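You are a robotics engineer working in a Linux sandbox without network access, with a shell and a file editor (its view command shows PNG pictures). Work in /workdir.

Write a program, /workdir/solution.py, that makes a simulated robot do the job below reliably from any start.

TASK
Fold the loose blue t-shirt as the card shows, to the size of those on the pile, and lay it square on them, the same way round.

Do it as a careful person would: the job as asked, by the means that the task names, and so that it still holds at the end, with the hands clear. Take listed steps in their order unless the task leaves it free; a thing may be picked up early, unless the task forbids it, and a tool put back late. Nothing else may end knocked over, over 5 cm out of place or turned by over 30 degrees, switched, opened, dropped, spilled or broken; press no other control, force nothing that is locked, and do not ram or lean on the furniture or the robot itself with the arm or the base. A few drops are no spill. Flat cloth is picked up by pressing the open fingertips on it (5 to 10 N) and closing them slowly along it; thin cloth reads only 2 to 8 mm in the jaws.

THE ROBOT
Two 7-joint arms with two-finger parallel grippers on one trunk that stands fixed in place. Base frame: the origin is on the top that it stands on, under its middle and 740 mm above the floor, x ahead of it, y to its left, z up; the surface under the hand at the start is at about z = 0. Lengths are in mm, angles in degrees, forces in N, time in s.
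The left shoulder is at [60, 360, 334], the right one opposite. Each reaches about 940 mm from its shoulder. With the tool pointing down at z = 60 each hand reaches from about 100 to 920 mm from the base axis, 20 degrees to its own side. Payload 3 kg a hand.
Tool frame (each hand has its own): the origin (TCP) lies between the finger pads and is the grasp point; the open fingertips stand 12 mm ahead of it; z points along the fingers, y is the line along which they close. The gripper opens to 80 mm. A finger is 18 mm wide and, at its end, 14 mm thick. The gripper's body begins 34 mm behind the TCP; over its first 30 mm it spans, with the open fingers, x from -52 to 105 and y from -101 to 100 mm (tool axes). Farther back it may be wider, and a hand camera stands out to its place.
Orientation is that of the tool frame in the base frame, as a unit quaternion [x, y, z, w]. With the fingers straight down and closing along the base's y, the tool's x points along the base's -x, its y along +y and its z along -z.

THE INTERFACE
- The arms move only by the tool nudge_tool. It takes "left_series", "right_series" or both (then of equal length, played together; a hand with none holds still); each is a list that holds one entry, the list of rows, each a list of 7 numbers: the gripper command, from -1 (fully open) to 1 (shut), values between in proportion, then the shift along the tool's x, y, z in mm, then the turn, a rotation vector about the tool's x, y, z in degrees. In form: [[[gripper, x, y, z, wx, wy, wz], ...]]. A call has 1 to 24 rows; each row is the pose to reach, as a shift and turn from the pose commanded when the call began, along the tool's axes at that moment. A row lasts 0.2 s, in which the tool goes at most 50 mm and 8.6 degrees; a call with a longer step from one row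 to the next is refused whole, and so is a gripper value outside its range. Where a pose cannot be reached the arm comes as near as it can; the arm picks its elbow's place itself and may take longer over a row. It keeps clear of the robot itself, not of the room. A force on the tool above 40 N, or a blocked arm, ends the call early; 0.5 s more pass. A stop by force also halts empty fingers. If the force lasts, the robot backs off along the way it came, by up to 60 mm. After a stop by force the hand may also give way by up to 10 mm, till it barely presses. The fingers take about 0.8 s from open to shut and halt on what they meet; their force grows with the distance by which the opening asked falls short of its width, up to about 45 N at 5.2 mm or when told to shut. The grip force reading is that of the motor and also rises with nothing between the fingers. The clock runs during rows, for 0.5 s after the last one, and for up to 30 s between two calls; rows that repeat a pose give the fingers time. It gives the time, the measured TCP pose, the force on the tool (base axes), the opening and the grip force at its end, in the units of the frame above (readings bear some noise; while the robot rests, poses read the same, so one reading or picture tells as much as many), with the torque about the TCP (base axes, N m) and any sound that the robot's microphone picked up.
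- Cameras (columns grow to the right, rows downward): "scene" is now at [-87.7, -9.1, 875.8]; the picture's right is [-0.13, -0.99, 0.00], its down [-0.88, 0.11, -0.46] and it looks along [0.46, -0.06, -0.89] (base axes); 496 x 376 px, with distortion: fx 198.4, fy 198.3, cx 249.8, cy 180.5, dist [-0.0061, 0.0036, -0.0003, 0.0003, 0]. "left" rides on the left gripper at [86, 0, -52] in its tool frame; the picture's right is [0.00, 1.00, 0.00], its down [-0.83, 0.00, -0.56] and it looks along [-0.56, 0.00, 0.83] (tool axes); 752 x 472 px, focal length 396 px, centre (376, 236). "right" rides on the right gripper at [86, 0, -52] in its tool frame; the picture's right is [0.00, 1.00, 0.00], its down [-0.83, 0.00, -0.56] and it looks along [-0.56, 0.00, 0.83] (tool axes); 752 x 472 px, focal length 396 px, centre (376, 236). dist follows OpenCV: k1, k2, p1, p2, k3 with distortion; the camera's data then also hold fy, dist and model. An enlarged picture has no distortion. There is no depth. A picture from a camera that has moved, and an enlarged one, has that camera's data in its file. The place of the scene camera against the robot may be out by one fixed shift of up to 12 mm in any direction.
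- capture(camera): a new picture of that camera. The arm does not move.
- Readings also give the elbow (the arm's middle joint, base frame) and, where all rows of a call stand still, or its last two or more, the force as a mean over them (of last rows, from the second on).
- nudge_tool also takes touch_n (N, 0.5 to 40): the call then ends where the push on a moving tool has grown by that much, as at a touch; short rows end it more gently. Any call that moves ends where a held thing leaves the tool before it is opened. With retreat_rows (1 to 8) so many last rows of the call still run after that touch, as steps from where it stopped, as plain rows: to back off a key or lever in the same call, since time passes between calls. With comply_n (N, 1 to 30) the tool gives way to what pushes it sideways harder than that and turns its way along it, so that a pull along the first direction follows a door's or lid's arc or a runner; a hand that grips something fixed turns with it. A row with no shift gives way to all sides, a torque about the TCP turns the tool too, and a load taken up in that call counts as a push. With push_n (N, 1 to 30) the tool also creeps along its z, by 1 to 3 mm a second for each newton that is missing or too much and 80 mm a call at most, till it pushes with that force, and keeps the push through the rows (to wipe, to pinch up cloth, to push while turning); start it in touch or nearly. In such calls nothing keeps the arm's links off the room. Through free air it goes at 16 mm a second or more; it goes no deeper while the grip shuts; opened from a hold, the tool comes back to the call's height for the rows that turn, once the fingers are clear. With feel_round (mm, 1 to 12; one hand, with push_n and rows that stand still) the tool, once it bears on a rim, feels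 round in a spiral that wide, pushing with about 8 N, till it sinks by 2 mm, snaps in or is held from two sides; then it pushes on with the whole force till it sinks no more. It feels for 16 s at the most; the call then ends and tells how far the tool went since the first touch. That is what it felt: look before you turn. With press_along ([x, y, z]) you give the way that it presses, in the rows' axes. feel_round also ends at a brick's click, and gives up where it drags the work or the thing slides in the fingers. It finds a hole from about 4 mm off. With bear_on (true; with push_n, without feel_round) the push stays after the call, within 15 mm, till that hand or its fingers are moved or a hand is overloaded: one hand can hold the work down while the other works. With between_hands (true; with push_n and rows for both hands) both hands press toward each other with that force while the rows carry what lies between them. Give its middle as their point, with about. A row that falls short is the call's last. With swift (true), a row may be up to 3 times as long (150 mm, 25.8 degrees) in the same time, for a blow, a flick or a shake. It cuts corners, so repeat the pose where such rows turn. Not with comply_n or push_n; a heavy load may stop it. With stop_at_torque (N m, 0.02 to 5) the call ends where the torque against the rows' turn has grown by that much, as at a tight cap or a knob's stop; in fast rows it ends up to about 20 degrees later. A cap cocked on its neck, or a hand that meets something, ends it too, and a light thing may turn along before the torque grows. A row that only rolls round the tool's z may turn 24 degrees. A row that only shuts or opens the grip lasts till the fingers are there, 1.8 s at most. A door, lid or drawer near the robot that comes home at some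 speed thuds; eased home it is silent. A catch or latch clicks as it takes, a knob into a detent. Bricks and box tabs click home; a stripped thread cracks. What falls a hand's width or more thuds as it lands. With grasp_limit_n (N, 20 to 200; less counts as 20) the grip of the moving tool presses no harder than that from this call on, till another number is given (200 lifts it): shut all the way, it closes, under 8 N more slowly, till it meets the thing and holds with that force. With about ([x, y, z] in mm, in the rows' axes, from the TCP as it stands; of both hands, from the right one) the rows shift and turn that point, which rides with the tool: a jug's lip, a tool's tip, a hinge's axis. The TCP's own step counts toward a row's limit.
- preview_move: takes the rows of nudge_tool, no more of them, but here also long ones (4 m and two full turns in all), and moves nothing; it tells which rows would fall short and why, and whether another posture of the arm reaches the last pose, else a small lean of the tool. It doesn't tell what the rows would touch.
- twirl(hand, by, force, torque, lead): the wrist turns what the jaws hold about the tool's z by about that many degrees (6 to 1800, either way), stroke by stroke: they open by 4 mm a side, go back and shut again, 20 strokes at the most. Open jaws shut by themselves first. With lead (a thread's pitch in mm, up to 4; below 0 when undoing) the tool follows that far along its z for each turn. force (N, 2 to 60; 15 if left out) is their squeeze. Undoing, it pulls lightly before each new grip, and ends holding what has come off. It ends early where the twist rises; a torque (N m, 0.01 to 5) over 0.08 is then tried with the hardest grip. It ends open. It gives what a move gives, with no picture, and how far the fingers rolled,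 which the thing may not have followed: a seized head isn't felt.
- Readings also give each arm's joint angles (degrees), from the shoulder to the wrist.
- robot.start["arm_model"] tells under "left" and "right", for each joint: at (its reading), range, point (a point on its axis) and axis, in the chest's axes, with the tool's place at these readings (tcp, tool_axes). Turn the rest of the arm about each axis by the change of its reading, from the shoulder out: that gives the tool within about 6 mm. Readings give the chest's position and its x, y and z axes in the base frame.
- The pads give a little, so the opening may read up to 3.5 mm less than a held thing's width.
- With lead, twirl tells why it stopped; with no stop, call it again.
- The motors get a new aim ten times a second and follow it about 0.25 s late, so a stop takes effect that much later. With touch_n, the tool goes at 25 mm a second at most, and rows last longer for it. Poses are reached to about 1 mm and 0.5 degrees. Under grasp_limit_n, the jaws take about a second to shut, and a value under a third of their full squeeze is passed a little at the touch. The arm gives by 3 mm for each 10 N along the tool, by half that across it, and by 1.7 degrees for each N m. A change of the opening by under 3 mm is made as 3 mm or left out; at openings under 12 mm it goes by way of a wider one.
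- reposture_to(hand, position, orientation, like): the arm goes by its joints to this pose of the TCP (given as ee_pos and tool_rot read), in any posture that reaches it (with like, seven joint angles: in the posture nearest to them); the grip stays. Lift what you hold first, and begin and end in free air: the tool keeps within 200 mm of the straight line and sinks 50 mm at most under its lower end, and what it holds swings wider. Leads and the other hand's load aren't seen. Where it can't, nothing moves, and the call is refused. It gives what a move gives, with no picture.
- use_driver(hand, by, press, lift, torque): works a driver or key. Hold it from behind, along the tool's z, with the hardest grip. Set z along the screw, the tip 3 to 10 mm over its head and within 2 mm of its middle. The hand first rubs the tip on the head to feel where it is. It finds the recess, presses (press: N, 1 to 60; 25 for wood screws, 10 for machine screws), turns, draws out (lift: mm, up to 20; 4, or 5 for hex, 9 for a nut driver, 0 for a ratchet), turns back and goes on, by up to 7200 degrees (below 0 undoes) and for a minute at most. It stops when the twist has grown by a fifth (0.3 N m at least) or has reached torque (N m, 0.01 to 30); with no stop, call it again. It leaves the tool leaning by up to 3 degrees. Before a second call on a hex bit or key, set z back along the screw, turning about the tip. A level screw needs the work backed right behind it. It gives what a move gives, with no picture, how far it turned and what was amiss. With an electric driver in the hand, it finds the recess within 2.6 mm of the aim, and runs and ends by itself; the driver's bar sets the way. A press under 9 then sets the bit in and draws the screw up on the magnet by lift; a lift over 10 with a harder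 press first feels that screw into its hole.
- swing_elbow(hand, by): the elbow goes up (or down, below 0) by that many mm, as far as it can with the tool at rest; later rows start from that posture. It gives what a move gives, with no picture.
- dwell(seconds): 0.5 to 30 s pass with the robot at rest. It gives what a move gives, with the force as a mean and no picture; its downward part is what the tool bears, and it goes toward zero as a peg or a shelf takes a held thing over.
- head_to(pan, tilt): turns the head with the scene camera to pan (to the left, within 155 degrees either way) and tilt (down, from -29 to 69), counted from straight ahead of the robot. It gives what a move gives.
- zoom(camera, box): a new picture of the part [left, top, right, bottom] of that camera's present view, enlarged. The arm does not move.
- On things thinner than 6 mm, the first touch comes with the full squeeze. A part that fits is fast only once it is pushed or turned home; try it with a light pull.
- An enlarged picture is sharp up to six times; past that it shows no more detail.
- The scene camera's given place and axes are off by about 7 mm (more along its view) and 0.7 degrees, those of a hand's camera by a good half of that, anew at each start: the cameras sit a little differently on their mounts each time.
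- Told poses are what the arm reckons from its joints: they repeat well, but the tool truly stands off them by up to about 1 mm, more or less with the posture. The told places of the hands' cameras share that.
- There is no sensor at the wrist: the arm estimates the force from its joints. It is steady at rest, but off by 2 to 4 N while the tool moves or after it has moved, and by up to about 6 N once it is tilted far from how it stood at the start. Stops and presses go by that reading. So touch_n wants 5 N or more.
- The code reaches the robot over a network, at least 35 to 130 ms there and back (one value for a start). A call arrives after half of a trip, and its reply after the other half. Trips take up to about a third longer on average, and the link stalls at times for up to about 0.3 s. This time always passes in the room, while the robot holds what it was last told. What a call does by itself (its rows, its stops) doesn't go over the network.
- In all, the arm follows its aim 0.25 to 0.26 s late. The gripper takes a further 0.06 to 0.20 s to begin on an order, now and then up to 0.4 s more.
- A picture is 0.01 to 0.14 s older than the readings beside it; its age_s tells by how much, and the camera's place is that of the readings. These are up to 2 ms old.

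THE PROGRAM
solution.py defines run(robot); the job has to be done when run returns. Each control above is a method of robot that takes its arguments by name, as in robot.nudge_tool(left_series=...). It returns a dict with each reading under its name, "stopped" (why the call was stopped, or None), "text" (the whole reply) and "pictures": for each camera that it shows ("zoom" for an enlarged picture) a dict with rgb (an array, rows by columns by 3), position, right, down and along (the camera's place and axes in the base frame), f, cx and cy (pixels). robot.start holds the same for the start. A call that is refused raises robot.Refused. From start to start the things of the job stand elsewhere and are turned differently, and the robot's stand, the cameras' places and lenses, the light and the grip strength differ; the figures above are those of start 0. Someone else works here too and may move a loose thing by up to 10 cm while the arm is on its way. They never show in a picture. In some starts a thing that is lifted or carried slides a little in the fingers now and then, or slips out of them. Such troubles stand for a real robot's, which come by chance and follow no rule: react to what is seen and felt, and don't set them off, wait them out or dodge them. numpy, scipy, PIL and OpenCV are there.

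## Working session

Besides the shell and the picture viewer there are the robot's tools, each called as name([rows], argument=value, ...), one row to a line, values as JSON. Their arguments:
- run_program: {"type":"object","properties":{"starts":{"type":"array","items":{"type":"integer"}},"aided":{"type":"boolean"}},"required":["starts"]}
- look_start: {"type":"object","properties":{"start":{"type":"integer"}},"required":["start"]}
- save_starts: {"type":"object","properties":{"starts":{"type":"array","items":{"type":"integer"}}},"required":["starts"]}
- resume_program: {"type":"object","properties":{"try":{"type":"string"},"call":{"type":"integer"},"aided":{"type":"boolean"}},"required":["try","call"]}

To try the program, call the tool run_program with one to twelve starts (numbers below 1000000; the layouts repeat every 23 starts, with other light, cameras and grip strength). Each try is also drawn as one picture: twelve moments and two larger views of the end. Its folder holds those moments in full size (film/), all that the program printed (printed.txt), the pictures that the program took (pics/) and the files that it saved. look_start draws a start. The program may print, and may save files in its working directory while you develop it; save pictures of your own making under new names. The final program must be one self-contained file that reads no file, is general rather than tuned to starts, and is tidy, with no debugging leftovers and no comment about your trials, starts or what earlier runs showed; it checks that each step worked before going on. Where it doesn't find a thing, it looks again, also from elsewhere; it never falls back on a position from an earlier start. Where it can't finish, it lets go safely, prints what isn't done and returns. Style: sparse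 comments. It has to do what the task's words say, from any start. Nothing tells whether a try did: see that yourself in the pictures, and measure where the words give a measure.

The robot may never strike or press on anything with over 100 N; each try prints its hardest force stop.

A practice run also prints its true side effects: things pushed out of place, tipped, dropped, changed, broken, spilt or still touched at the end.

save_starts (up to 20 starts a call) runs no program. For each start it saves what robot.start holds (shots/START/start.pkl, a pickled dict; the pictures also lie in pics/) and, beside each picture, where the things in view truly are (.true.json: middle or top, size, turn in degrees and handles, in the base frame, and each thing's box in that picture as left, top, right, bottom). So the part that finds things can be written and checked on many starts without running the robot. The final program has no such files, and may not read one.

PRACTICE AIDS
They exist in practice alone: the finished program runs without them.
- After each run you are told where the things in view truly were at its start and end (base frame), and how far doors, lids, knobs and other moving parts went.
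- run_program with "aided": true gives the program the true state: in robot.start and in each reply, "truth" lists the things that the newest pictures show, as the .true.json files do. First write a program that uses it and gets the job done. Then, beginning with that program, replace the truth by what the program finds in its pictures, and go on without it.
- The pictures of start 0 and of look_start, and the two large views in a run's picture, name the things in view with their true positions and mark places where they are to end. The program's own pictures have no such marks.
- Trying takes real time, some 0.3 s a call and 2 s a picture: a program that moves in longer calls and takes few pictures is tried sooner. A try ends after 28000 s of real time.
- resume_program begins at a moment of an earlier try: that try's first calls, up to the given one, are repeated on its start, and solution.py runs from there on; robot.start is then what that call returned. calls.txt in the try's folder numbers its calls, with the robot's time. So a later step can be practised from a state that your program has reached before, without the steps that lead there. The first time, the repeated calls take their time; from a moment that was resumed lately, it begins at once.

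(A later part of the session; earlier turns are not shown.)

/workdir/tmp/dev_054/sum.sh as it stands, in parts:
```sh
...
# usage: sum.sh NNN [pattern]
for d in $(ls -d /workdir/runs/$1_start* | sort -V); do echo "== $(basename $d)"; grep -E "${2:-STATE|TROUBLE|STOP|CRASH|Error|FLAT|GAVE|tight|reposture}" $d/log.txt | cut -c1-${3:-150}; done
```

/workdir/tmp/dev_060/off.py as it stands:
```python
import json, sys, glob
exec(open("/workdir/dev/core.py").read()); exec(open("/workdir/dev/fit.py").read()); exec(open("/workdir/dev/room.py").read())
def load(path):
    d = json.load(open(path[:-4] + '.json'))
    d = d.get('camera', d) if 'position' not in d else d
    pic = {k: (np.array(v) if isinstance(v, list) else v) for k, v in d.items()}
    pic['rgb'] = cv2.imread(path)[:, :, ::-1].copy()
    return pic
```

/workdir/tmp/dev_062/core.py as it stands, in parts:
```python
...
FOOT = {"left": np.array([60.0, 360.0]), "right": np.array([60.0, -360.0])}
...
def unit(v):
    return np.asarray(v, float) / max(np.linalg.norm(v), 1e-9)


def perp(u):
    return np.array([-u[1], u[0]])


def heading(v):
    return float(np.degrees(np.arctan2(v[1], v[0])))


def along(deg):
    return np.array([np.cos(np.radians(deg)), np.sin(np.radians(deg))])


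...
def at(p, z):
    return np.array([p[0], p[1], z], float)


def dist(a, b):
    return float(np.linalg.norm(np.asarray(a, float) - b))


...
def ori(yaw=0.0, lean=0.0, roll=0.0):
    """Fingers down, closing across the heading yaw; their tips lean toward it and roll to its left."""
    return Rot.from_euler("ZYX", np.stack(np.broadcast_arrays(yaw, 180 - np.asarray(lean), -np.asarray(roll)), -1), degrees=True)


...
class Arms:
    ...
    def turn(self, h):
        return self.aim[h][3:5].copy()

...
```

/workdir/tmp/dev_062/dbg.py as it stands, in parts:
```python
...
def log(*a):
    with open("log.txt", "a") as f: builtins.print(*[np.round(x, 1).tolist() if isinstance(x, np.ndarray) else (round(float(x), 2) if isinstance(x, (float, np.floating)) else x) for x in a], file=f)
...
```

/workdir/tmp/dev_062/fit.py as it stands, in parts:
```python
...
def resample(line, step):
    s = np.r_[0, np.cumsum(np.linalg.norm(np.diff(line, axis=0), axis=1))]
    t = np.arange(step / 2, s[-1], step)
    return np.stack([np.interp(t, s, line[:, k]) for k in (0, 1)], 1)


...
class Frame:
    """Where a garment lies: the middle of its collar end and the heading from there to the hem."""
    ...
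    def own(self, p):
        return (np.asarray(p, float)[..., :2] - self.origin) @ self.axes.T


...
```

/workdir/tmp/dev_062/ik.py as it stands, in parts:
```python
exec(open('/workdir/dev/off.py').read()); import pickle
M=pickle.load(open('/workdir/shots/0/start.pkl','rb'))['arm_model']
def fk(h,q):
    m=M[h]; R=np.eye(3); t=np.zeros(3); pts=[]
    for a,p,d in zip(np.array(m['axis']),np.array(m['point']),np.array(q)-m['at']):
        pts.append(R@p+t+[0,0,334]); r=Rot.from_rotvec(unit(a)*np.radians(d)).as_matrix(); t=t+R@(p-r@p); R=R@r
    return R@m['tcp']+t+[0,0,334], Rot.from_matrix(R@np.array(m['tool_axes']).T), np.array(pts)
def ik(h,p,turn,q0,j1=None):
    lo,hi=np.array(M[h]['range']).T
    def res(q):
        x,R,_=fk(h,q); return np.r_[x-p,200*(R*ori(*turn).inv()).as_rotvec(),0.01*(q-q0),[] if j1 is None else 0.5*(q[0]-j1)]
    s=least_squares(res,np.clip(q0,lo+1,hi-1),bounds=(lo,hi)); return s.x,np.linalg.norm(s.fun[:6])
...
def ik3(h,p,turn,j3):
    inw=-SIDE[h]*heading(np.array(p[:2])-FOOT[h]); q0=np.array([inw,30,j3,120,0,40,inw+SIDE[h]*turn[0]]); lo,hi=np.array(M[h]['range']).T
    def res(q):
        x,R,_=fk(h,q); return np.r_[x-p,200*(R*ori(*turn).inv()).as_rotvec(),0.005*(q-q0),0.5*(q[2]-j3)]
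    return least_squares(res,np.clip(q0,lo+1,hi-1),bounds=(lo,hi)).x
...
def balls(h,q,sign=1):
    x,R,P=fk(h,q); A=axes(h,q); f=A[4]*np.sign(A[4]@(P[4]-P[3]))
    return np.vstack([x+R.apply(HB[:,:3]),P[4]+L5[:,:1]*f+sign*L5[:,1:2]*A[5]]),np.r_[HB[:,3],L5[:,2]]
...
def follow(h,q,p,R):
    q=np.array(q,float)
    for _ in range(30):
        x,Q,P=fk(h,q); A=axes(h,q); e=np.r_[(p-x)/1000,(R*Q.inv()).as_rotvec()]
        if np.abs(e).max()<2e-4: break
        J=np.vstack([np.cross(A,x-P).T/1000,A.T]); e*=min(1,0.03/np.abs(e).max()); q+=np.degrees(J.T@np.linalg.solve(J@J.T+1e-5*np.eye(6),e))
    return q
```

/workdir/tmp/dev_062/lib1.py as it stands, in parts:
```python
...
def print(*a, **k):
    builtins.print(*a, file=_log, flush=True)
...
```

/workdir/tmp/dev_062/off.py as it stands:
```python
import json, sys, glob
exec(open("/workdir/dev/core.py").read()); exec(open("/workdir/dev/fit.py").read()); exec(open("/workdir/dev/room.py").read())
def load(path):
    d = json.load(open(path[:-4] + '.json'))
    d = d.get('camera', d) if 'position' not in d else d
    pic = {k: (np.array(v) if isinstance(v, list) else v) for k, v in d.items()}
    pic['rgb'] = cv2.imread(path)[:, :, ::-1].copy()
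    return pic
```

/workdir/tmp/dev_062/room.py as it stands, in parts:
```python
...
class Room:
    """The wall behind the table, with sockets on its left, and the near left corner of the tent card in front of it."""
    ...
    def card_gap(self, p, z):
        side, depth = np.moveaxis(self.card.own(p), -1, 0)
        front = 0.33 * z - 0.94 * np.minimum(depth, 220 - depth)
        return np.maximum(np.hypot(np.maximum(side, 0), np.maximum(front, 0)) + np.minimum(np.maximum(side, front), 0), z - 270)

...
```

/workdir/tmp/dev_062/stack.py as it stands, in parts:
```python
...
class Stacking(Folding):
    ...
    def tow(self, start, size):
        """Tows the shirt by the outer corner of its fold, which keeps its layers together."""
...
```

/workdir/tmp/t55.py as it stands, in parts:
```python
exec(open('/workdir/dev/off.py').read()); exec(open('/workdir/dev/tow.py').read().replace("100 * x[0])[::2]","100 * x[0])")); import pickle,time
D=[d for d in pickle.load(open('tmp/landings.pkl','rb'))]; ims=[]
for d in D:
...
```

View /workdir/tmp/m.png

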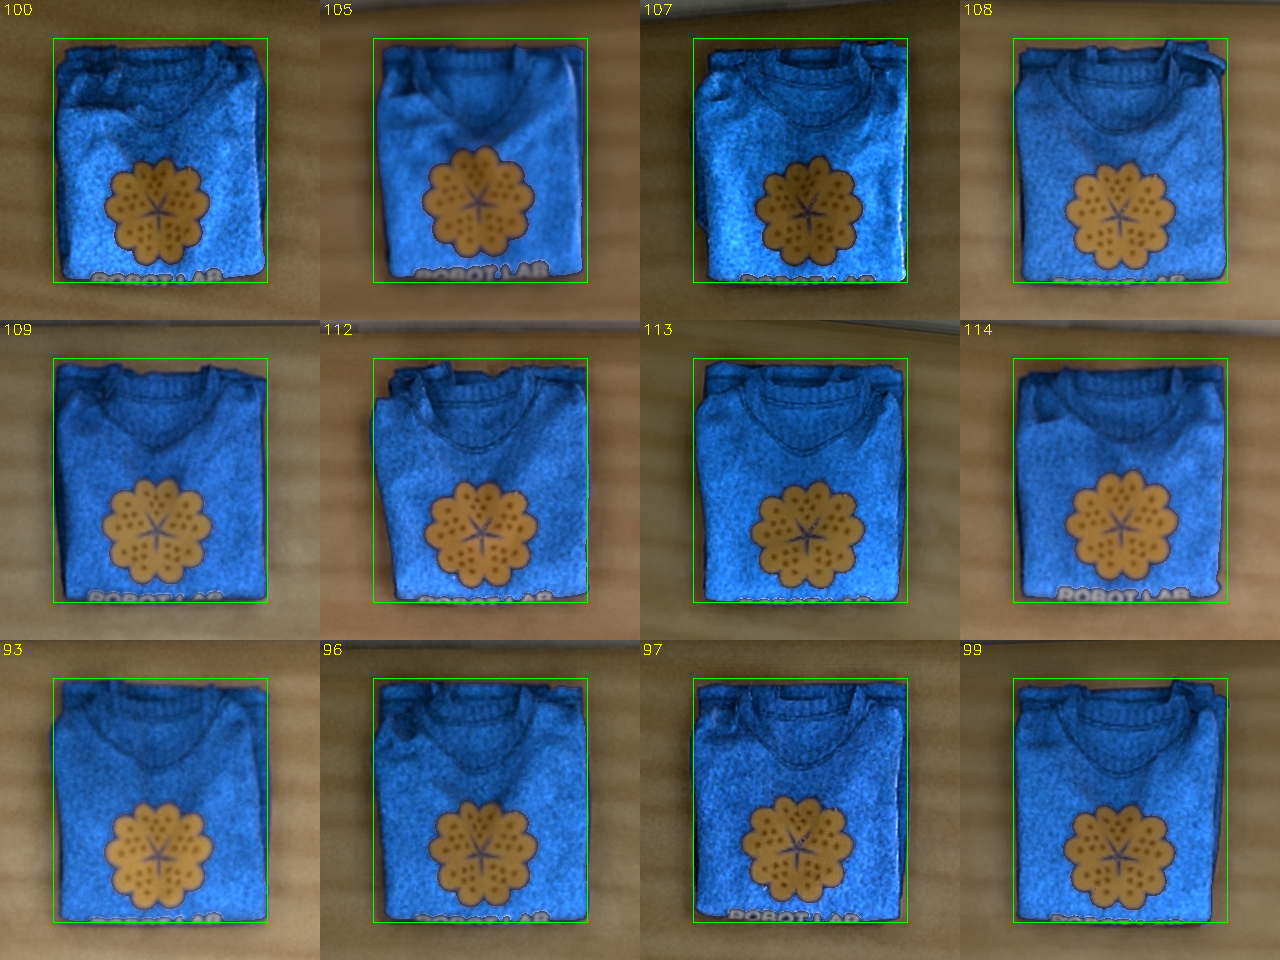

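```bash
cd /workdir; ls runs/062_start109 | tr '\n' ' ' | cut -c1-600; echo; ls runs/062_start109/film; grep -n -B1 -A1 "244\.1" runs/062_start109/calls.txt | cut -c1-700; grep -n -B2 -A1 "313\.1" runs/062_start100/calls.txt | cut -c1-500; cat > tmp/t59.py <<'E'
exec(open('/workdir/dev/ik.py').read()); exec(open('/workdir/dev/tow.py').read())
p=pickle.load(open('runs/062_start109/plan0.pkl','rb')); room=Room(728,Frame(*p['card'])); hand,pull=p['hand'],p['pull']
gone=np.arange(len(hand))*dist(*hand[:2]); H=np.minimum(62+np.interp(gone[-1]-gone,(0, 24, 75, 150, 225, 420, 560), (28, 50, 85, 95, 85, 60, 0)),40+.8*gone)
q=np.array([19,28,11,138,-19,15,94.])
for a,z,b in zip(hand,H,pull):
    t,m=room.turn('right',[at(a,z)],{-46.85+b-pull[0]:0}); q=follow('right',q,at(a,z),ori(*t)); B,r=balls('right',q)
    P=Frame(*p['pile'][:2]); o=np.abs(P.own(B))-[107,122]; pg=np.linalg.norm(np.maximum(np.c_[o,B[:,2]-62],0),axis=1)-r
    print(at(a,z).round(),np.round(t),round(m),q.round(),'card',(room.card_gap(B,B[:,2])-r).min().round(),'pile',pg.min().round())
E
python tmp/t59.py | sed -n 9,22p
```

```text
calls.txt film film.png k01_s0.pkl k02_rope.pkl k03_s1.pkl k04_s2.pkl k05_s3.pkl k06_side.pkl k07_side.pkl k08_pack.pkl k09_s0.pkl k10_rope.pkl k11_s1.pkl k12_rope.pkl k13_s2.pkl k14_s3.pkl k15_s4.pkl k16_rope.pkl k17_s5.pkl k18_rope.pkl k19_s6.pkl k20_s7.pkl k21_s8.pkl k22_side.pkl k23_side.pkl k24_pack.pkl log.txt pics pile.pkl plan0.pkl plan1.pkl printed.txt solution.py tow0.pkl tow1.pkl tow2.pkl trace.txt v01_s0.png v02_rope.png v03_s1.png v04_s2.png v05_s3.png v06_side.png v07_side.png v08_pack.png v09_s0.png v10_rope.png v11_s1.png v12_rope.png v13_s2.png v14_s3.png v15_s4.png v16_rope.p

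00_0s.png
01_27s.png
02_68s.png
03_94s.png
04_124s.png
05_159s.png
06_225s.png
07_285s.png
08_358s.png
09_443s.png
10_614s.png
11_711s.png
136-136 240.6 s nudge_tool
137:137 244.1 s nudge_tool
138-138 244.9 s nudge_tool
161-161 307.5 s capture
162-162 309.1 s nudge_tool
163:163 313.1 s reposture_to
164-164 317.1 s nudge_tool
[ 344. -287.   62.] [-19. -18.] 22 [-25.   5.  35. 164.  13.  28.  18.] card 102.0 pile 159.0
[ 335. -314.   72.] [-17. -18.] 17 [-27.   0.  35. 166.  14.  31.  11.] card 97.0 pile 138.0
[ 327. -341.   85.] [-14. -24.] 22 [-30.  -1.  32. 164.  11.  41.   6.] card 71.0 pile 119.0
[ 319. -368.   97.] [-12. -24.] 19 [-32.  -5.  30. 165.   9.  44.   1.] card 74.0 pile 105.0
[ 312. -395.  109.] [-10. -24.] 18 [-34.  -9.  27. 166.   7.  46.  -4.] card 83.0 pile 97.0
[ 306. -422.  121.] [ -8. -24.] 17 [-36. -12.  25. 166.   4.  49.  -8.] card 96.0 pile 95.0
[ 299. -450.  125.] [ -7. -24.] 18 [-39. -13.  22. 166.   0.  49. -11.] card 107.0 pile 93.0
[ 292. -477.  129.] [ -6. -24.] 19 [-42. -13.  20. 166.  -3.  49. -14.] card 120.0 pile 95.0
[ 285. -504.  132.] [ -6. -24.] 20 [-45. -13.  18. 165.  -7.  50. -17.] card 133.0 pile 98.0
[ 276. -531.  136.] [ -7. -24.] 23 [-48. -12.  16. 164.  -9.  50. -19.] card 148.0 pile 98.0
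[ 265. -557.  140.] [ -8. -18.] 17 [-50. -15.  11. 166.  -9.  44. -24.] card 172.0 pile 102.0
[ 253. -582.  143.] [-10. -18.] 20 [-53. -14.   9. 165. -11.  45. -25.] card 188.0 pile 104.0
[ 237. -606.  147.] [-14. -12.] 15 [-56. -16.   5. 167. -10.  39. -30.] card 210.0 pile 110.0
[ 219. -627.  151.] [-18. -12.] 19 [-59. -15.   2. 165. -11.  40. -30.] card 228.0 pile 113.0
```

```bash
cd /workdir; python - <<'E'
import pickle,cv2,numpy as np
d=pickle.load(open('runs/062_start109/tow0.pkl','rb'))
a=np.hstack([np.asarray(p['rgb'])[:,:,::-1] for p in d['pics'][1:3]])
b=cv2.imread('runs/062_start109/film/07_285s.png'); c=cv2.imread('runs/062_start109/film/06_225s.png'); b=np.hstack([c,b]); b=cv2.resize(b,(a.shape[1],b.shape[0]*a.shape[1]//b.shape[1]))
cv2.imwrite('tmp/m.png',np.vstack([a,b]))
E
```

```text
(no output)
```

View /workdir/tmp/m.png

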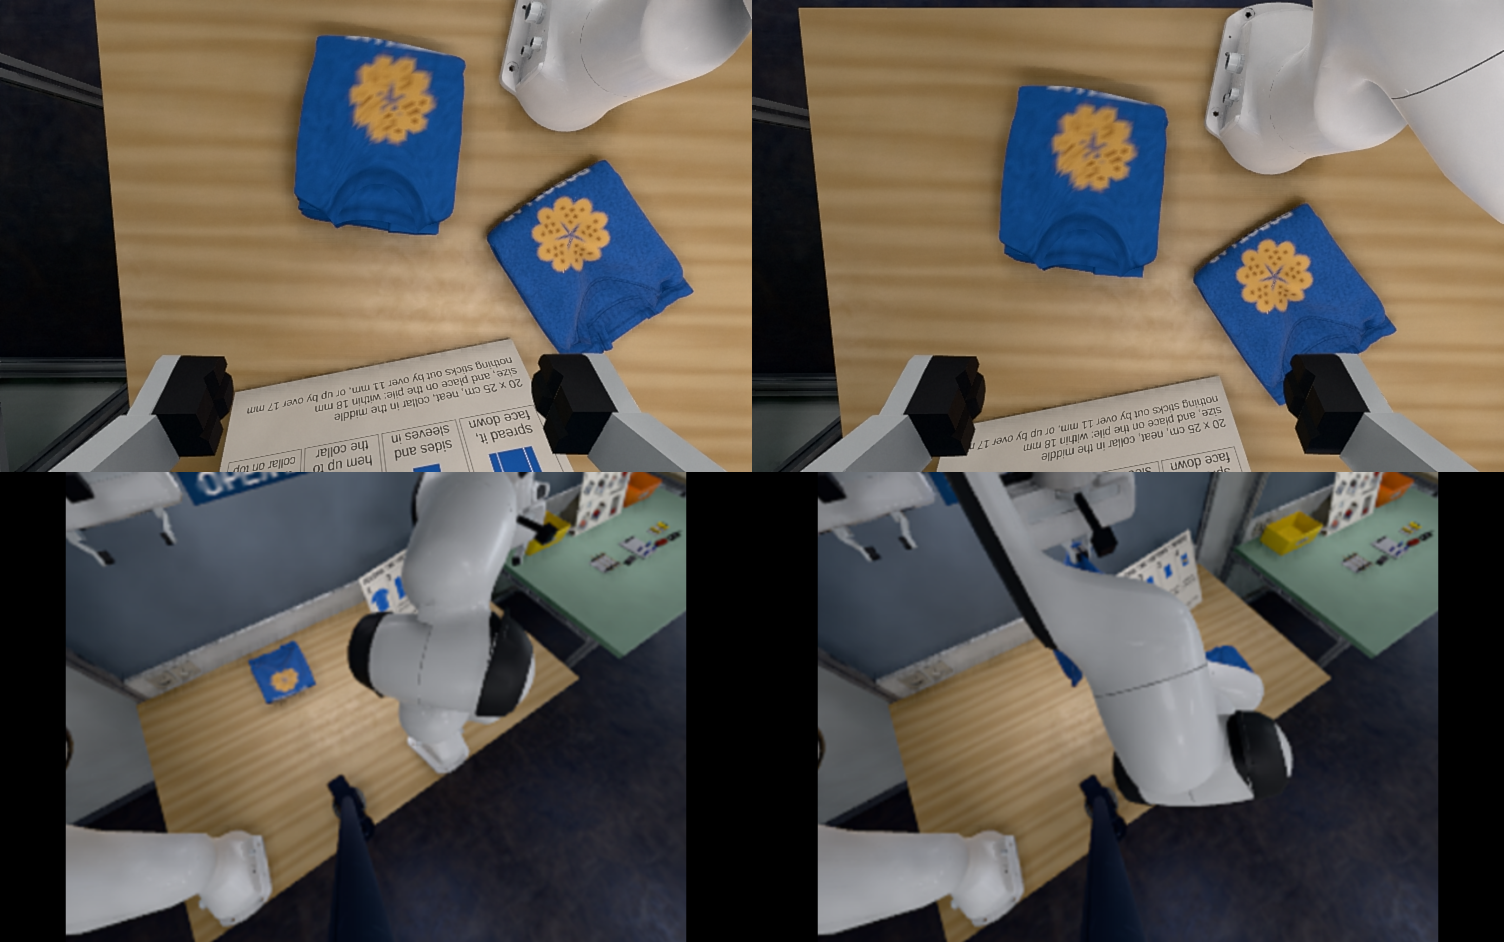

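```bash
cd /workdir; cat > tmp/t60.py <<'E'
exec(open('/workdir/dev/off.py').read()); exec(open('/workdir/dev/tow.py').read()); import pickle,glob,os,re
D=[dict(f=d['f'],p=d['p'],c=d['c'],e=d['e']) for d in pickle.load(open('tmp/landings.pkl','rb'))]
for f in sorted(glob.glob('runs/06[2-9]_start*')+glob.glob('runs/07*_start*')):
    if not os.path.exists(f+'/plan0.pkl'): continue
    L=open(f+'/log.txt').read().split('\n'); n=-1
    for i,l in enumerate(L):
        if l.startswith('TOW'):
            n+=1
            if L[i+1].startswith('   END') and 'LANDED' in L[i+2]:
                c=np.array(eval(L[i+1][7:L[i+1].index('top')]),float); c=np.array([c[np.argmax(c@np.array(k))] for k in ((-1,-1),(1,-1),(1,1),(-1,1))])
                D.append(dict(f=f,p=pickle.load(open(f+f'/plan{n}.pkl','rb')),c=c,e=[-heading(c[1]-c[0]), -(heading(c[2]-c[1])-90), -heading(c[2]-c[3]), -(heading(c[3]-c[0])-90)]))
def sim(d,H,SK,Hend,w=.5,knots=(70,170)):
    p=d['p']; hand=p['hand']; S=Frame(*p['start']); P=Frame(*p['pile'][:2])
    path=resample(hand,6.0); left=np.arange(len(path))[::-1]*6.0
    a0=a=heading(w*unit(hand[0]-S.origin)+(1-w)*unit(np.array([-100,-116])@S.axes))-SK
    for s,l in zip(np.diff(path,axis=0),left): a+=np.degrees(perp(along(a))@s/np.interp(l,knots,(Hend,H)))
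    return S.heading+a-a0-P.heading
y=np.array([np.mean(d['e']) for d in D]); 
r=least_squares(lambda x:np.array([sim(d,*x) for d in D])-y,[92,3,175,.5],x_scale=[10,1,10,.1]); print(r.x.round(2),r.fun.std().round(2))
res=-r.fun; now=y-np.array([sim(d,92,3.2,175) for d in D]); print(now.mean(),now.std())
for d,a,b in zip(D,y,res): print(d['f'][5:].replace('start',''),round(a,1),round(b,1),end=' | ')
def feats(d):
    p=d['p']; S=Frame(*p['start']); hand=p['hand']; g=np.r_[0,np.cumsum(np.linalg.norm(np.diff(hand,axis=0),axis=1))]
    return [1,p['pile'][1],*S.own(hand[0]),*p['size'],g[-1],*p['pile'][0],p['start'][1],dist(p['pile'][0],FOOT['right']),p['start'][0][0]]
X=np.array([feats(d) for d in D]); names='1 pileh gv gu W L len px py sh pr sx'.split(); print()
for k in (1,2):
    out=[]
    for c in itertools.combinations(range(1,len(names)),k):
        A=X[:,(0,)+c]; Hm=A@np.linalg.pinv(A); out.append((np.sqrt((((res-Hm@res)/(1-np.diag(Hm)))**2).mean()).round(2),[names[i] for i in c],np.linalg.lstsq(A,res,rcond=None)[0].round(3)))
    for o in sorted(out,key=lambda r:r[0])[:3]: print(o)
M=np.array([d['c'].mean(0) for d in D if d['f']>'runs/062']); yy=y[-len(M):]; A=np.c_[np.ones(len(yy)),yy]; co=np.linalg.lstsq(A,M,rcond=None)[0]; print(co.round(2),(M-A@co).std(0))
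E
python tmp/t60.py
cat > tmp/t56.py <<'E'
exec(open('/workdir/dev/ik.py').read())
goal=np.array([-77,71,103,157,-47,64,-62.])
def leg(a,b):
    Q=[a+(b-a)*t for t in np.linspace(0,1,21)]; B=[balls('left',q) for q in Q]
    return max((b[:,0]+r).max() for b,r in B).round(),min((b[:,1]-r).min() for b,r in B).round(),min(fk('left',q)[0][2] for q in Q).round()
for q0 in ([22,-42,12,125,8,96,31],[21,12,11,59,16,132,40],[27,1,6,73,18,128,41]):
  q0=np.array(q0,float); print(leg(q0,goal))
  for p,turn,j3 in (([310,130,420],(-70,10),50),([310,130,420],(-70,10),70),([330,150,450],(-60,0),90),([330,150,450],(0,0),90),([320,130,350],(-60,10),80)):
    m=ik3('left',np.array(p,float),turn,j3); print('  ',p,turn,m.round(),leg(q0,m),leg(m,goal))
E
python tmp/t56.py
```

```text
[ 65.62   6.57 166.24   0.58] 2.53
1.240040473102269 2.766059762994848
054_46 -10.8 -1.8 | 054_52 9.9 1.0 | 054_53 -0.6 0.7 | 054_57 5.3 1.5 | 054_58 2.0 -1.3 | 054_60 -3.4 -6.7 | 054_61 -1.9 -1.8 | 054_62 -1.5 -1.6 | 054_64 -7.4 -0.9 | 054_68 5.4 2.2 | 060_69 -6.9 1.4 | 060_71 8.6 2.4 | 060_72 5.9 2.9 | 060_75 9.6 4.0 | 060_78 -4.1 -1.8 | 060_79 5.4 1.6 | 060_80 0.7 -0.6 | 060_81 2.0 -0.8 | 060_83 1.4 -2.7 | 060_87 -3.6 2.7 | 060_88 -0.3 -3.3 | 062_100 -2.8 -2.8 | 062_105 5.2 2.9 | 062_107 2.3 0.1 | 062_108 5.1 3.4 | 062_109 2.7 1.5 | 062_112 1.5 0.4 | 062_113 0.5 0.5 | 062_114 -2.9 -4.3 | 062_93 7.3 4.5 | 062_93 2.4 -0.4 | 062_96 -2.9 -3.4 | 062_97 3.2 0.6 | 
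(np.float64(2.49), ['py'], array([16.071,  0.027]))
(np.float64(2.55), ['len'], array([ 9.581, -0.012]))
(np.float64(2.56), ['sh'], array([ 0.349, -0.224]))
(np.float64(2.36), ['py', 'sh'], array([19.202,  0.031, -0.275]))
(np.float64(2.47), ['pileh', 'len'], array([17.315, -0.08 , -0.022]))
(np.float64(2.47), ['sh', 'pr'], array([ 7.116, -0.276, -0.026]))
[[-2.6   1.87]
 [ 1.65 -1.28]] [3.71866063 3.67911705]
(np.float64(523.0), np.float64(37.0), np.float64(105.0))
   [310, 130, 420] (-70, 10) [-40. -82.  43. 142.  56. 108. -81.] (np.float64(406.0), np.float64(12.0), np.float64(420.0)) (np.float64(526.0), np.float64(12.0), np.float64(136.0))
   [310, 130, 420] (-70, 10) [-40. -82.  43. 142.  56. 108. -81.] (np.float64(407.0), np.float64(11.0), np.float64(419.0)) (np.float64(526.0), np.float64(11.0), np.float64(137.0))
   [330, 150, 450] (-60, 0) [-46. -75.  44. 132.  45. 110. -73.] (np.float64(426.0), np.float64(2.0), np.float64(449.0)) (np.float64(556.0), np.float64(2.0), np.float64(142.0))
   [330, 150, 450] (0, 0) [-46. -75.  44. 132.  45. 110. -13.] (np.float64(385.0), np.float64(2.0), np.float64(449.0)) (np.float64(556.0), np.float64(2.0), np.float64(142.0))
   [320, 130, 350] (-60, 10) [-38. -87.  52. 150.  64. 103. -72.] (np.float64(410.0), np.float64(-0.0), np.float64(349.0)) (np.float64(495.0), np.float64(-0.0), np.float64(135.0))
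(np.float64(733.0), np.float64(-37.0), np.float64(144.0))
   [310, 130, 420] (-70, 10) [-40. -82.  43. 142.  56. 108. -81.] (np.float64(600.0), np.float64(-37.0), np.float64(420.0)) (np.float64(526.0), np.float64(12.0), np.float64(136.0))
   [310, 130, 420] (-70, 10) [-40. -82.  43. 142.  56. 108. -81.] (np.float64(600.0), np.float64(-37.0), np.float64(419.0)) (np.float64(526.0), np.float64(11.0), np.float64(137.0))
   [330, 150, 450] (-60, 0) [-46. -75.  44. 132.  45. 110. -73.] (np.float64(600.0), np.float64(-37.0), np.float64(449.0)) (np.float64(556.0), np.float64(2.0), np.float64(142.0))
   [330, 150, 450] (0, 0) [-46. -75.  44. 132.  45. 110. -13.] (np.float64(600.0), np.float64(-37.0), np.float64(449.0)) (np.float64(556.0), np.float64(2.0), np.float64(142.0))
   [320, 130, 350] (-60, 10) [-38. -87.  52. 150.  64. 103. -72.] (np.float64(600.0), np.float64(-37.0), np.float64(349.0)) (np.float64(495.0), np.float64(-0.0), np.float64(135.0))
(np.float64(684.0), np.float64(-40.0), np.float64(132.0))
   [310, 130, 420] (-70, 10) [-40. -82.  43. 142.  56. 108. -81.] (np.float64(545.0), np.float64(-37.0), np.float64(420.0)) (np.float64(526.0), np.float64(12.0), np.float64(136.0))
   [310, 130, 420] (-70, 10) [-40. -82.  43. 142.  56. 108. -81.] (np.float64(545.0), np.float64(-37.0), np.float64(419.0)) (np.float64(526.0), np.float64(11.0), np.float64(137.0))
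   [330, 150, 450] (-60, 0) [-46. -75.  44. 132.  45. 110. -73.] (np.float64(545.0), np.float64(-37.0), np.float64(449.0)) (np.float64(556.0), np.float64(2.0), np.float64(142.0))
   [330, 150, 450] (0, 0) [-46. -75.  44. 132.  45. 110. -13.] (np.float64(545.0), np.float64(-37.0), np.float64(449.0)) (np.float64(556.0), np.float64(2.0), np.float64(142.0))
   [320, 130, 350] (-60, 10) [-38. -87.  52. 150.  64. 103. -72.] (np.float64(545.0), np.float64(-37.0), np.float64(349.0)) (np.float64(495.0), np.float64(-0.0), np.float64(135.0))
```

```bash
cd /workdir; ls; wc -l dev/{core,fit,room,see,tow,dbg,job,spread,fold,stack,top,devlib,main}.py; cat dev/mk.sh; cat dev/core.py dev/room.py
```

```text
__pycache__
dev
pics
runs
shots
solution.py
start0
tmp
  220 dev/core.py
  121 dev/fit.py
   54 dev/room.py
  122 dev/see.py
   49 dev/tow.py
   38 dev/dbg.py
  198 dev/job.py
  153 dev/spread.py
  129 dev/fold.py
  147 dev/stack.py
   39 dev/top.py
   13 dev/devlib.py
    7 dev/main.py
 1290 total
#!/bin/bash
cd /workdir; cat dev/core.py dev/fit.py dev/room.py dev/see.py dev/tow.py dev/dbg.py dev/job.py dev/spread.py dev/fold.py dev/stack.py dev/top.py dev/devlib.py "$@" > solution.py; python -m py_compile solution.py && echo ok
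import itertools

import numpy as np
import cv2
from scipy import ndimage as ndi
from scipy.optimize import least_squares
from scipy.spatial.transform import Rotation as Rot

HANDS = ("left", "right")
SIDE = {"left": 1, "right": -1}
FOOT = {"left": np.array([60.0, 360.0]), "right": np.array([60.0, -360.0])}
OPEN, SHUT = -1.0, 1.0
SWING = 6


def unit(v):
    return np.asarray(v, float) / max(np.linalg.norm(v), 1e-9)


def perp(u):
    return np.array([-u[1], u[0]])


def heading(v):
    return float(np.degrees(np.arctan2(v[1], v[0])))


def along(deg):
    return np.array([np.cos(np.radians(deg)), np.sin(np.radians(deg))])


def wrap(a, period=360.0):
    return (a + period / 2) % period - period / 2


def at(p, z):
    return np.array([p[0], p[1], z], float)


def dist(a, b):
    return float(np.linalg.norm(np.asarray(a, float) - b))


def jaws(mm):
    return 1 - mm / 40.0


def ori(yaw=0.0, lean=0.0, roll=0.0):
    """Fingers down, closing across the heading yaw; their tips lean toward it and roll to its left."""
    return Rot.from_euler("ZYX", np.stack(np.broadcast_arrays(yaw, 180 - np.asarray(lean), -np.asarray(roll)), -1), degrees=True)


class Trouble(Exception):
    """A step did not work; the job looks again and goes on from what it sees."""


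class Arms:
    """Moves the hands. An aim is (x, y, z, yaw, lean, roll, grip); a waypoint is (place, turn, grip), where None keeps a value."""

    def __init__(self, robot):
        self.robot, self.now = robot, robot.start
        self.aim = {h: np.r_[self.measured(h), np.clip(jaws(self.width(h)), -1, 1)] for h in HANDS}
        for h in HANDS:  # DEV
            if self.width(h) < 25 and self.now[h + "_gripper_force"] > 2: self.aim[h][6] = SHUT  # DEV

    def measured(self, h):
        yaw, pitch, roll = (Rot.from_quat(self.now[h + "_tool_rot"]) * ori().inv()).as_euler("ZYX", degrees=True)
        joints = self.now[h + "_joint angles"]
        wound = SIDE[h] * (joints[6] - joints[0])
        return np.r_[self.now[h + "_ee_pos"], wound + wrap(yaw - wound), -pitch, roll]

    def pos(self, h):
        return self.aim[h][:3].copy()

    def turn(self, h):
        return self.aim[h][3:5].copy()

    def width(self, h):
        return self.now[h + "_grip_width"]

    def holds(self, h):
        return self.aim[h][6] == SHUT and 0.9 < self.width(h) < 40

    def series(self, h, rows):
        back = ori(*self.aim[h][3:6]).inv()
        turns = (back * ori(*rows[:, 3:6].T)).as_rotvec(degrees=True)
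        return [np.c_[rows[:, 6], back.apply(rows[:, :3] - self.pos(h)), turns].tolist()]

    def play(self, rows, **options):
        """Runs each hand's rows of aims; True if all were reached."""
        for first in range(0, max(map(len, rows.values())), 24):
            part = {h: r[first:first + 24] for h, r in rows.items()}
            self.now = self.robot.nudge_tool(**{h + "_series": self.series(h, r) for h, r in part.items()}, **options)
            stop = self.now["stopped"]
            short = "out of reach" in self.now["text"]
            reached = not stop
            self.aim.update({h: r[-1].copy() for h, r in part.items()})
            trace(self, part, options)  # DEV
            for h, aim in self.aim.items():
                pose = self.measured(h)
                if dist(pose[:3], aim[:3]) > 12 or dist(wrap(pose[3:] - aim[3:6]), 0) > 6 or "now the measured one" in (stop or ""):
                    aim[:6], reached = pose, False
                elif (stop or short) and h in part:
                    reached = reached and dist(pose[:3], aim[:3]) < 5
                    aim[:3] = pose[:3]
            if not reached:
                return False
        return True

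    def rows(self, ways, step=48.0):
        """Rows that take the hands through their waypoints together."""
        ways = {h: [way] if isinstance(way, tuple) else way for h, way in ways.items()}
        rows = {h: [self.aim[h]] for h in ways}
        for i in range(max(map(len, ways.values()))):
            goals = {h: rows[h][-1].copy() for h in ways}
            for h, way in ways.items():
                for part, value in zip((slice(0, 3), slice(3, 5), 6), way[min(i, len(way) - 1)]):
                    if value is not None:
                        goals[h][part] = value
                goals[h][5] = 0
            legs = [goals[h] - rows[h][-1] for h in ways]
            n = int(np.ceil(max(max(dist(d[:3], 0) / step, (dist(d[3:5], 0) + abs(d[5])) / 8.3, 1) for d in legs)))
            for h in ways:
                leg = np.linspace(rows[h][-1], goals[h], n + 1)[1:]
                leg[:, 6] = goals[h][6]
                rows[h] += list(leg)
        return {h: np.array(r[1:]) for h, r in rows.items()}

    def move(self, ways, step=48.0, rest=0, smooth=False, **options):
        """A smooth move is averaged over one swing of the hanging shirt, which leaves that still."""
        rows = {h: np.vstack([r] + [r[-1]] * rest) for h, r in self.rows(ways, step).items()}
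        if smooth:
            for h, r in rows.items():
                padded = np.vstack([self.aim[h]] * (SWING - 1) + [r] + [r[-1]] * (SWING - 1))
                rows[h] = np.array([np.r_[padded[i:i + SWING, :6].mean(0), r[-1, 6]] for i in range(len(r) + SWING - 1)])
        return self.play(rows, **options)

    def go(self, ways, **options):
        if not self.move(ways, **options):
            raise Trouble("a move fell short")

    def posture(self, h, p, turn):
        """Joint angles from which the elbow stays upright as the arm swings in to its work."""
        inward = -SIDE[h] * heading(np.asarray(p[:2]) - FOOT[h])
        twist = np.clip(0.5 * (inward - 30), -20, 10)
        return [inward - twist, -15, twist, 130, 0, 65, inward + SIDE[h] * turn[0]]

    def upright(self, hands):
        """Turns each elbow back, a little to its own side, while the hand stays."""
        for h in hands:
            joints = np.array(self.now[h + "_joint angles"])
            twist = joints[2] - 8
            if abs(twist) > 14:
                self.reposture(h, self.pos(h), self.turn(h), joints + [twist * np.cos(np.radians(joints[1])), 0, -twist, 0, 0, 0, 0])

    def reposture(self, h, p, turn, like):
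        """Takes a hand to a pose by its joints, in the posture nearest to like; True if it got there."""
        for _ in range(2):
            try:
                self.now = self.robot.reposture_to(hand=h, position=[float(v) for v in p], orientation=ori(*turn).as_quat().tolist(),
                                                   like=[float(v) for v in like])
            except self.robot.Refused:
                log("  REFUSED reposture", h, p, np.array(turn), traceback.format_exc()[-60:])  # DEV
                return False
            open("trace.txt", "a").write(f"{self.now['t']} repost {h} {self.now[h + '_ee_pos']} q{[round(v) for v in self.now[h + '_joint angles']]} {self.now['stopped']}\n")  # DEV
            if self.now["stopped"]: log(self.now["t"], "STOP repost", self.now["stopped"][:90])  # DEV
            self.aim[h][:6] = self.measured(h)
            if dist(self.pos(h), p) < 5:
                self.aim[h][:6] = np.r_[p, turn, 0]
                return True
        return False


# Top views are maps of the table: far side up, the robot's left on the left.
MAP_X, MAP_Y, CELL, MAP_SHAPE = 800.0, 700.0, 2.0, (470, 820)


def map_xy(rows, cols):
    return np.stack([MAP_X - np.asarray(rows) * CELL, MAP_Y - np.asarray(cols) * CELL], -1)


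def map_px(p):
    p = np.asarray(p, float)
    return np.stack([MAP_Y - p[..., 1], MAP_X - p[..., 0]], -1) / CELL


MAP = map_xy(*np.indices(MAP_SHAPE))


def points(mask):
    return map_xy(*np.nonzero(mask))


def project(pic, p):
    d = np.asarray(p, float) - pic["position"]
    depth = np.maximum(d @ pic["along"], 1e-3)
    return np.stack([pic["f"] * (d @ pic["right"]) / depth + pic["cx"] - 0.5,
                     pic.get("fy", pic["f"]) * (d @ pic["down"]) / depth + pic["cy"] - 0.5], -1)


def top_view(pic, z=3.0, image=None):
    uv = project(pic, np.dstack([MAP, np.full(MAP_SHAPE, z)])).astype(np.float32)
    return cv2.remap(np.asarray(pic["rgb"]) if image is None else image, uv, None, cv2.INTER_LINEAR)


def warmth(rgb, dark=12):
    f = cv2.GaussianBlur(rgb.astype(np.float32), (0, 0), 0.7)
    return (f[..., 0] - f[..., 2]) / (f[..., 0] + f[..., 2] + dark)


def largest(mask):
    labels, n = ndi.label(mask)
    return labels == 1 + np.argmax(ndi.sum(mask, labels, range(1, n + 1))) if n else mask


def hull(mask):
    filled = np.zeros(mask.shape, np.uint8)
    if mask.any():
        cv2.fillConvexPoly(filled, cv2.convexHull(cv2.findNonZero(mask.astype(np.uint8))), 1)
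    return filled > 0


# Balls (x, y, z, radius in tool axes) that cover a hand, its camera and its wrist.
BALLS = np.array([(0, 72, -62, 32), (0, -72, -62, 32), (0, 26, -70, 38), (0, -26, -70, 38), (80, 0, -60, 28),
                  (-30, 0, -56, 24), (0, 0, -135, 50), (0, 0, -205, 58), (0, 0, -275, 58)], float)
RADII = np.r_[BALLS[:, 3], 64]
LEANS = range(-36, 37, 6)


def skeleton(h, p, q):
    """The balls' middles for one or many turns of the hand; the last is the middle of the wrist."""
    m = q.as_matrix().reshape(-1, 3, 3)
    balls = np.asarray(p, float) + BALLS[:, :3] @ m.transpose(0, 2, 1)
    z = m[:, :, 2]
    joint = p - 210 * z
    back = at(FOOT[h], 650) - joint
    back -= z * (back * z).sum(1, keepdims=True)
    wrist = joint + 88 * back / np.linalg.norm(back, axis=1, keepdims=True)
    return np.concatenate([balls, wrist[:, None]], 1)


class Room:
    """The wall behind the table, with sockets on its left, and the near left corner of the tent card in front of it."""

    def __init__(self, wall, card):
        self.wall, self.card = wall, card
        self.right = max(-240.0, card.origin[1] + 130, card.table([0, 200])[1] + 130)
        self.middle = max(-15.0, self.right + 165)
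        self.free = (MAP[..., 0] < wall + 10) & (MAP[..., 0] > 20) & (MAP[..., 1] > -380) & (self.card_gap(MAP, 0) > 0)

    def card_gap(self, p, z):
        side, depth = np.moveaxis(self.card.own(p), -1, 0)
        front = 0.33 * z - 0.94 * np.minimum(depth, 220 - depth)
        return np.maximum(np.hypot(np.maximum(side, 0), np.maximum(front, 0)) + np.minimum(np.maximum(side, front), 0), z - 270)

    def margin(self, h, p, q):
        """The least of a hand's clearance and of what is left of the arm's reach."""
        s = skeleton(h, p, q)
        x, y, z = np.moveaxis(s, -1, 0)
        gaps = [self.wall + np.where(z - RADII > 110, 15, -16 * (y > 230)) - x,
                self.card_gap(s, z),
                np.hypot(x - np.clip(x, 0, np.where(z - RADII < 130, 40, 0)), y) - 38, z + 12]
        gaps += [np.maximum(np.hypot(x - fx, y - fy) - np.where(z - RADII < 60, 105, 85), z - 420) for fx, fy in FOOT.values()]
        reach = np.linalg.norm(s[:, -1] - at(FOOT[h], 334), axis=1)
        return np.minimum.reduce([(np.minimum.reduce(gaps) - RADII).min(1), 0.4 * (reach - 215), 700 - reach])

    def turn(self, h, spots, yaws, leans=LEANS):
        """The plainest turn (yaw, lean) that suits all spots, and its margin; yaws maps each to a cost."""
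        out = heading(np.asarray(spots[0])[:2] - FOOT[h])
        yaw, tilt, cost = np.array([(yaw, tilt, cost) for yaw, cost in yaws.items() for tilt in leans], float).T
        wound = SIDE[h] * (yaw - out)
        margin = np.min([self.margin(h, p, ori(yaw, tilt)) for p in spots] + [2 * (105 - wound), 2 * (wound + 170)], 0)
        best = np.argmin(cost + abs(tilt) + 0.08 * abs(wound) + 4 * np.maximum(16 - margin, 0) + 30 * np.maximum(-margin, 0))
        return (yaw[best], tilt[best]), float(margin[best])
```

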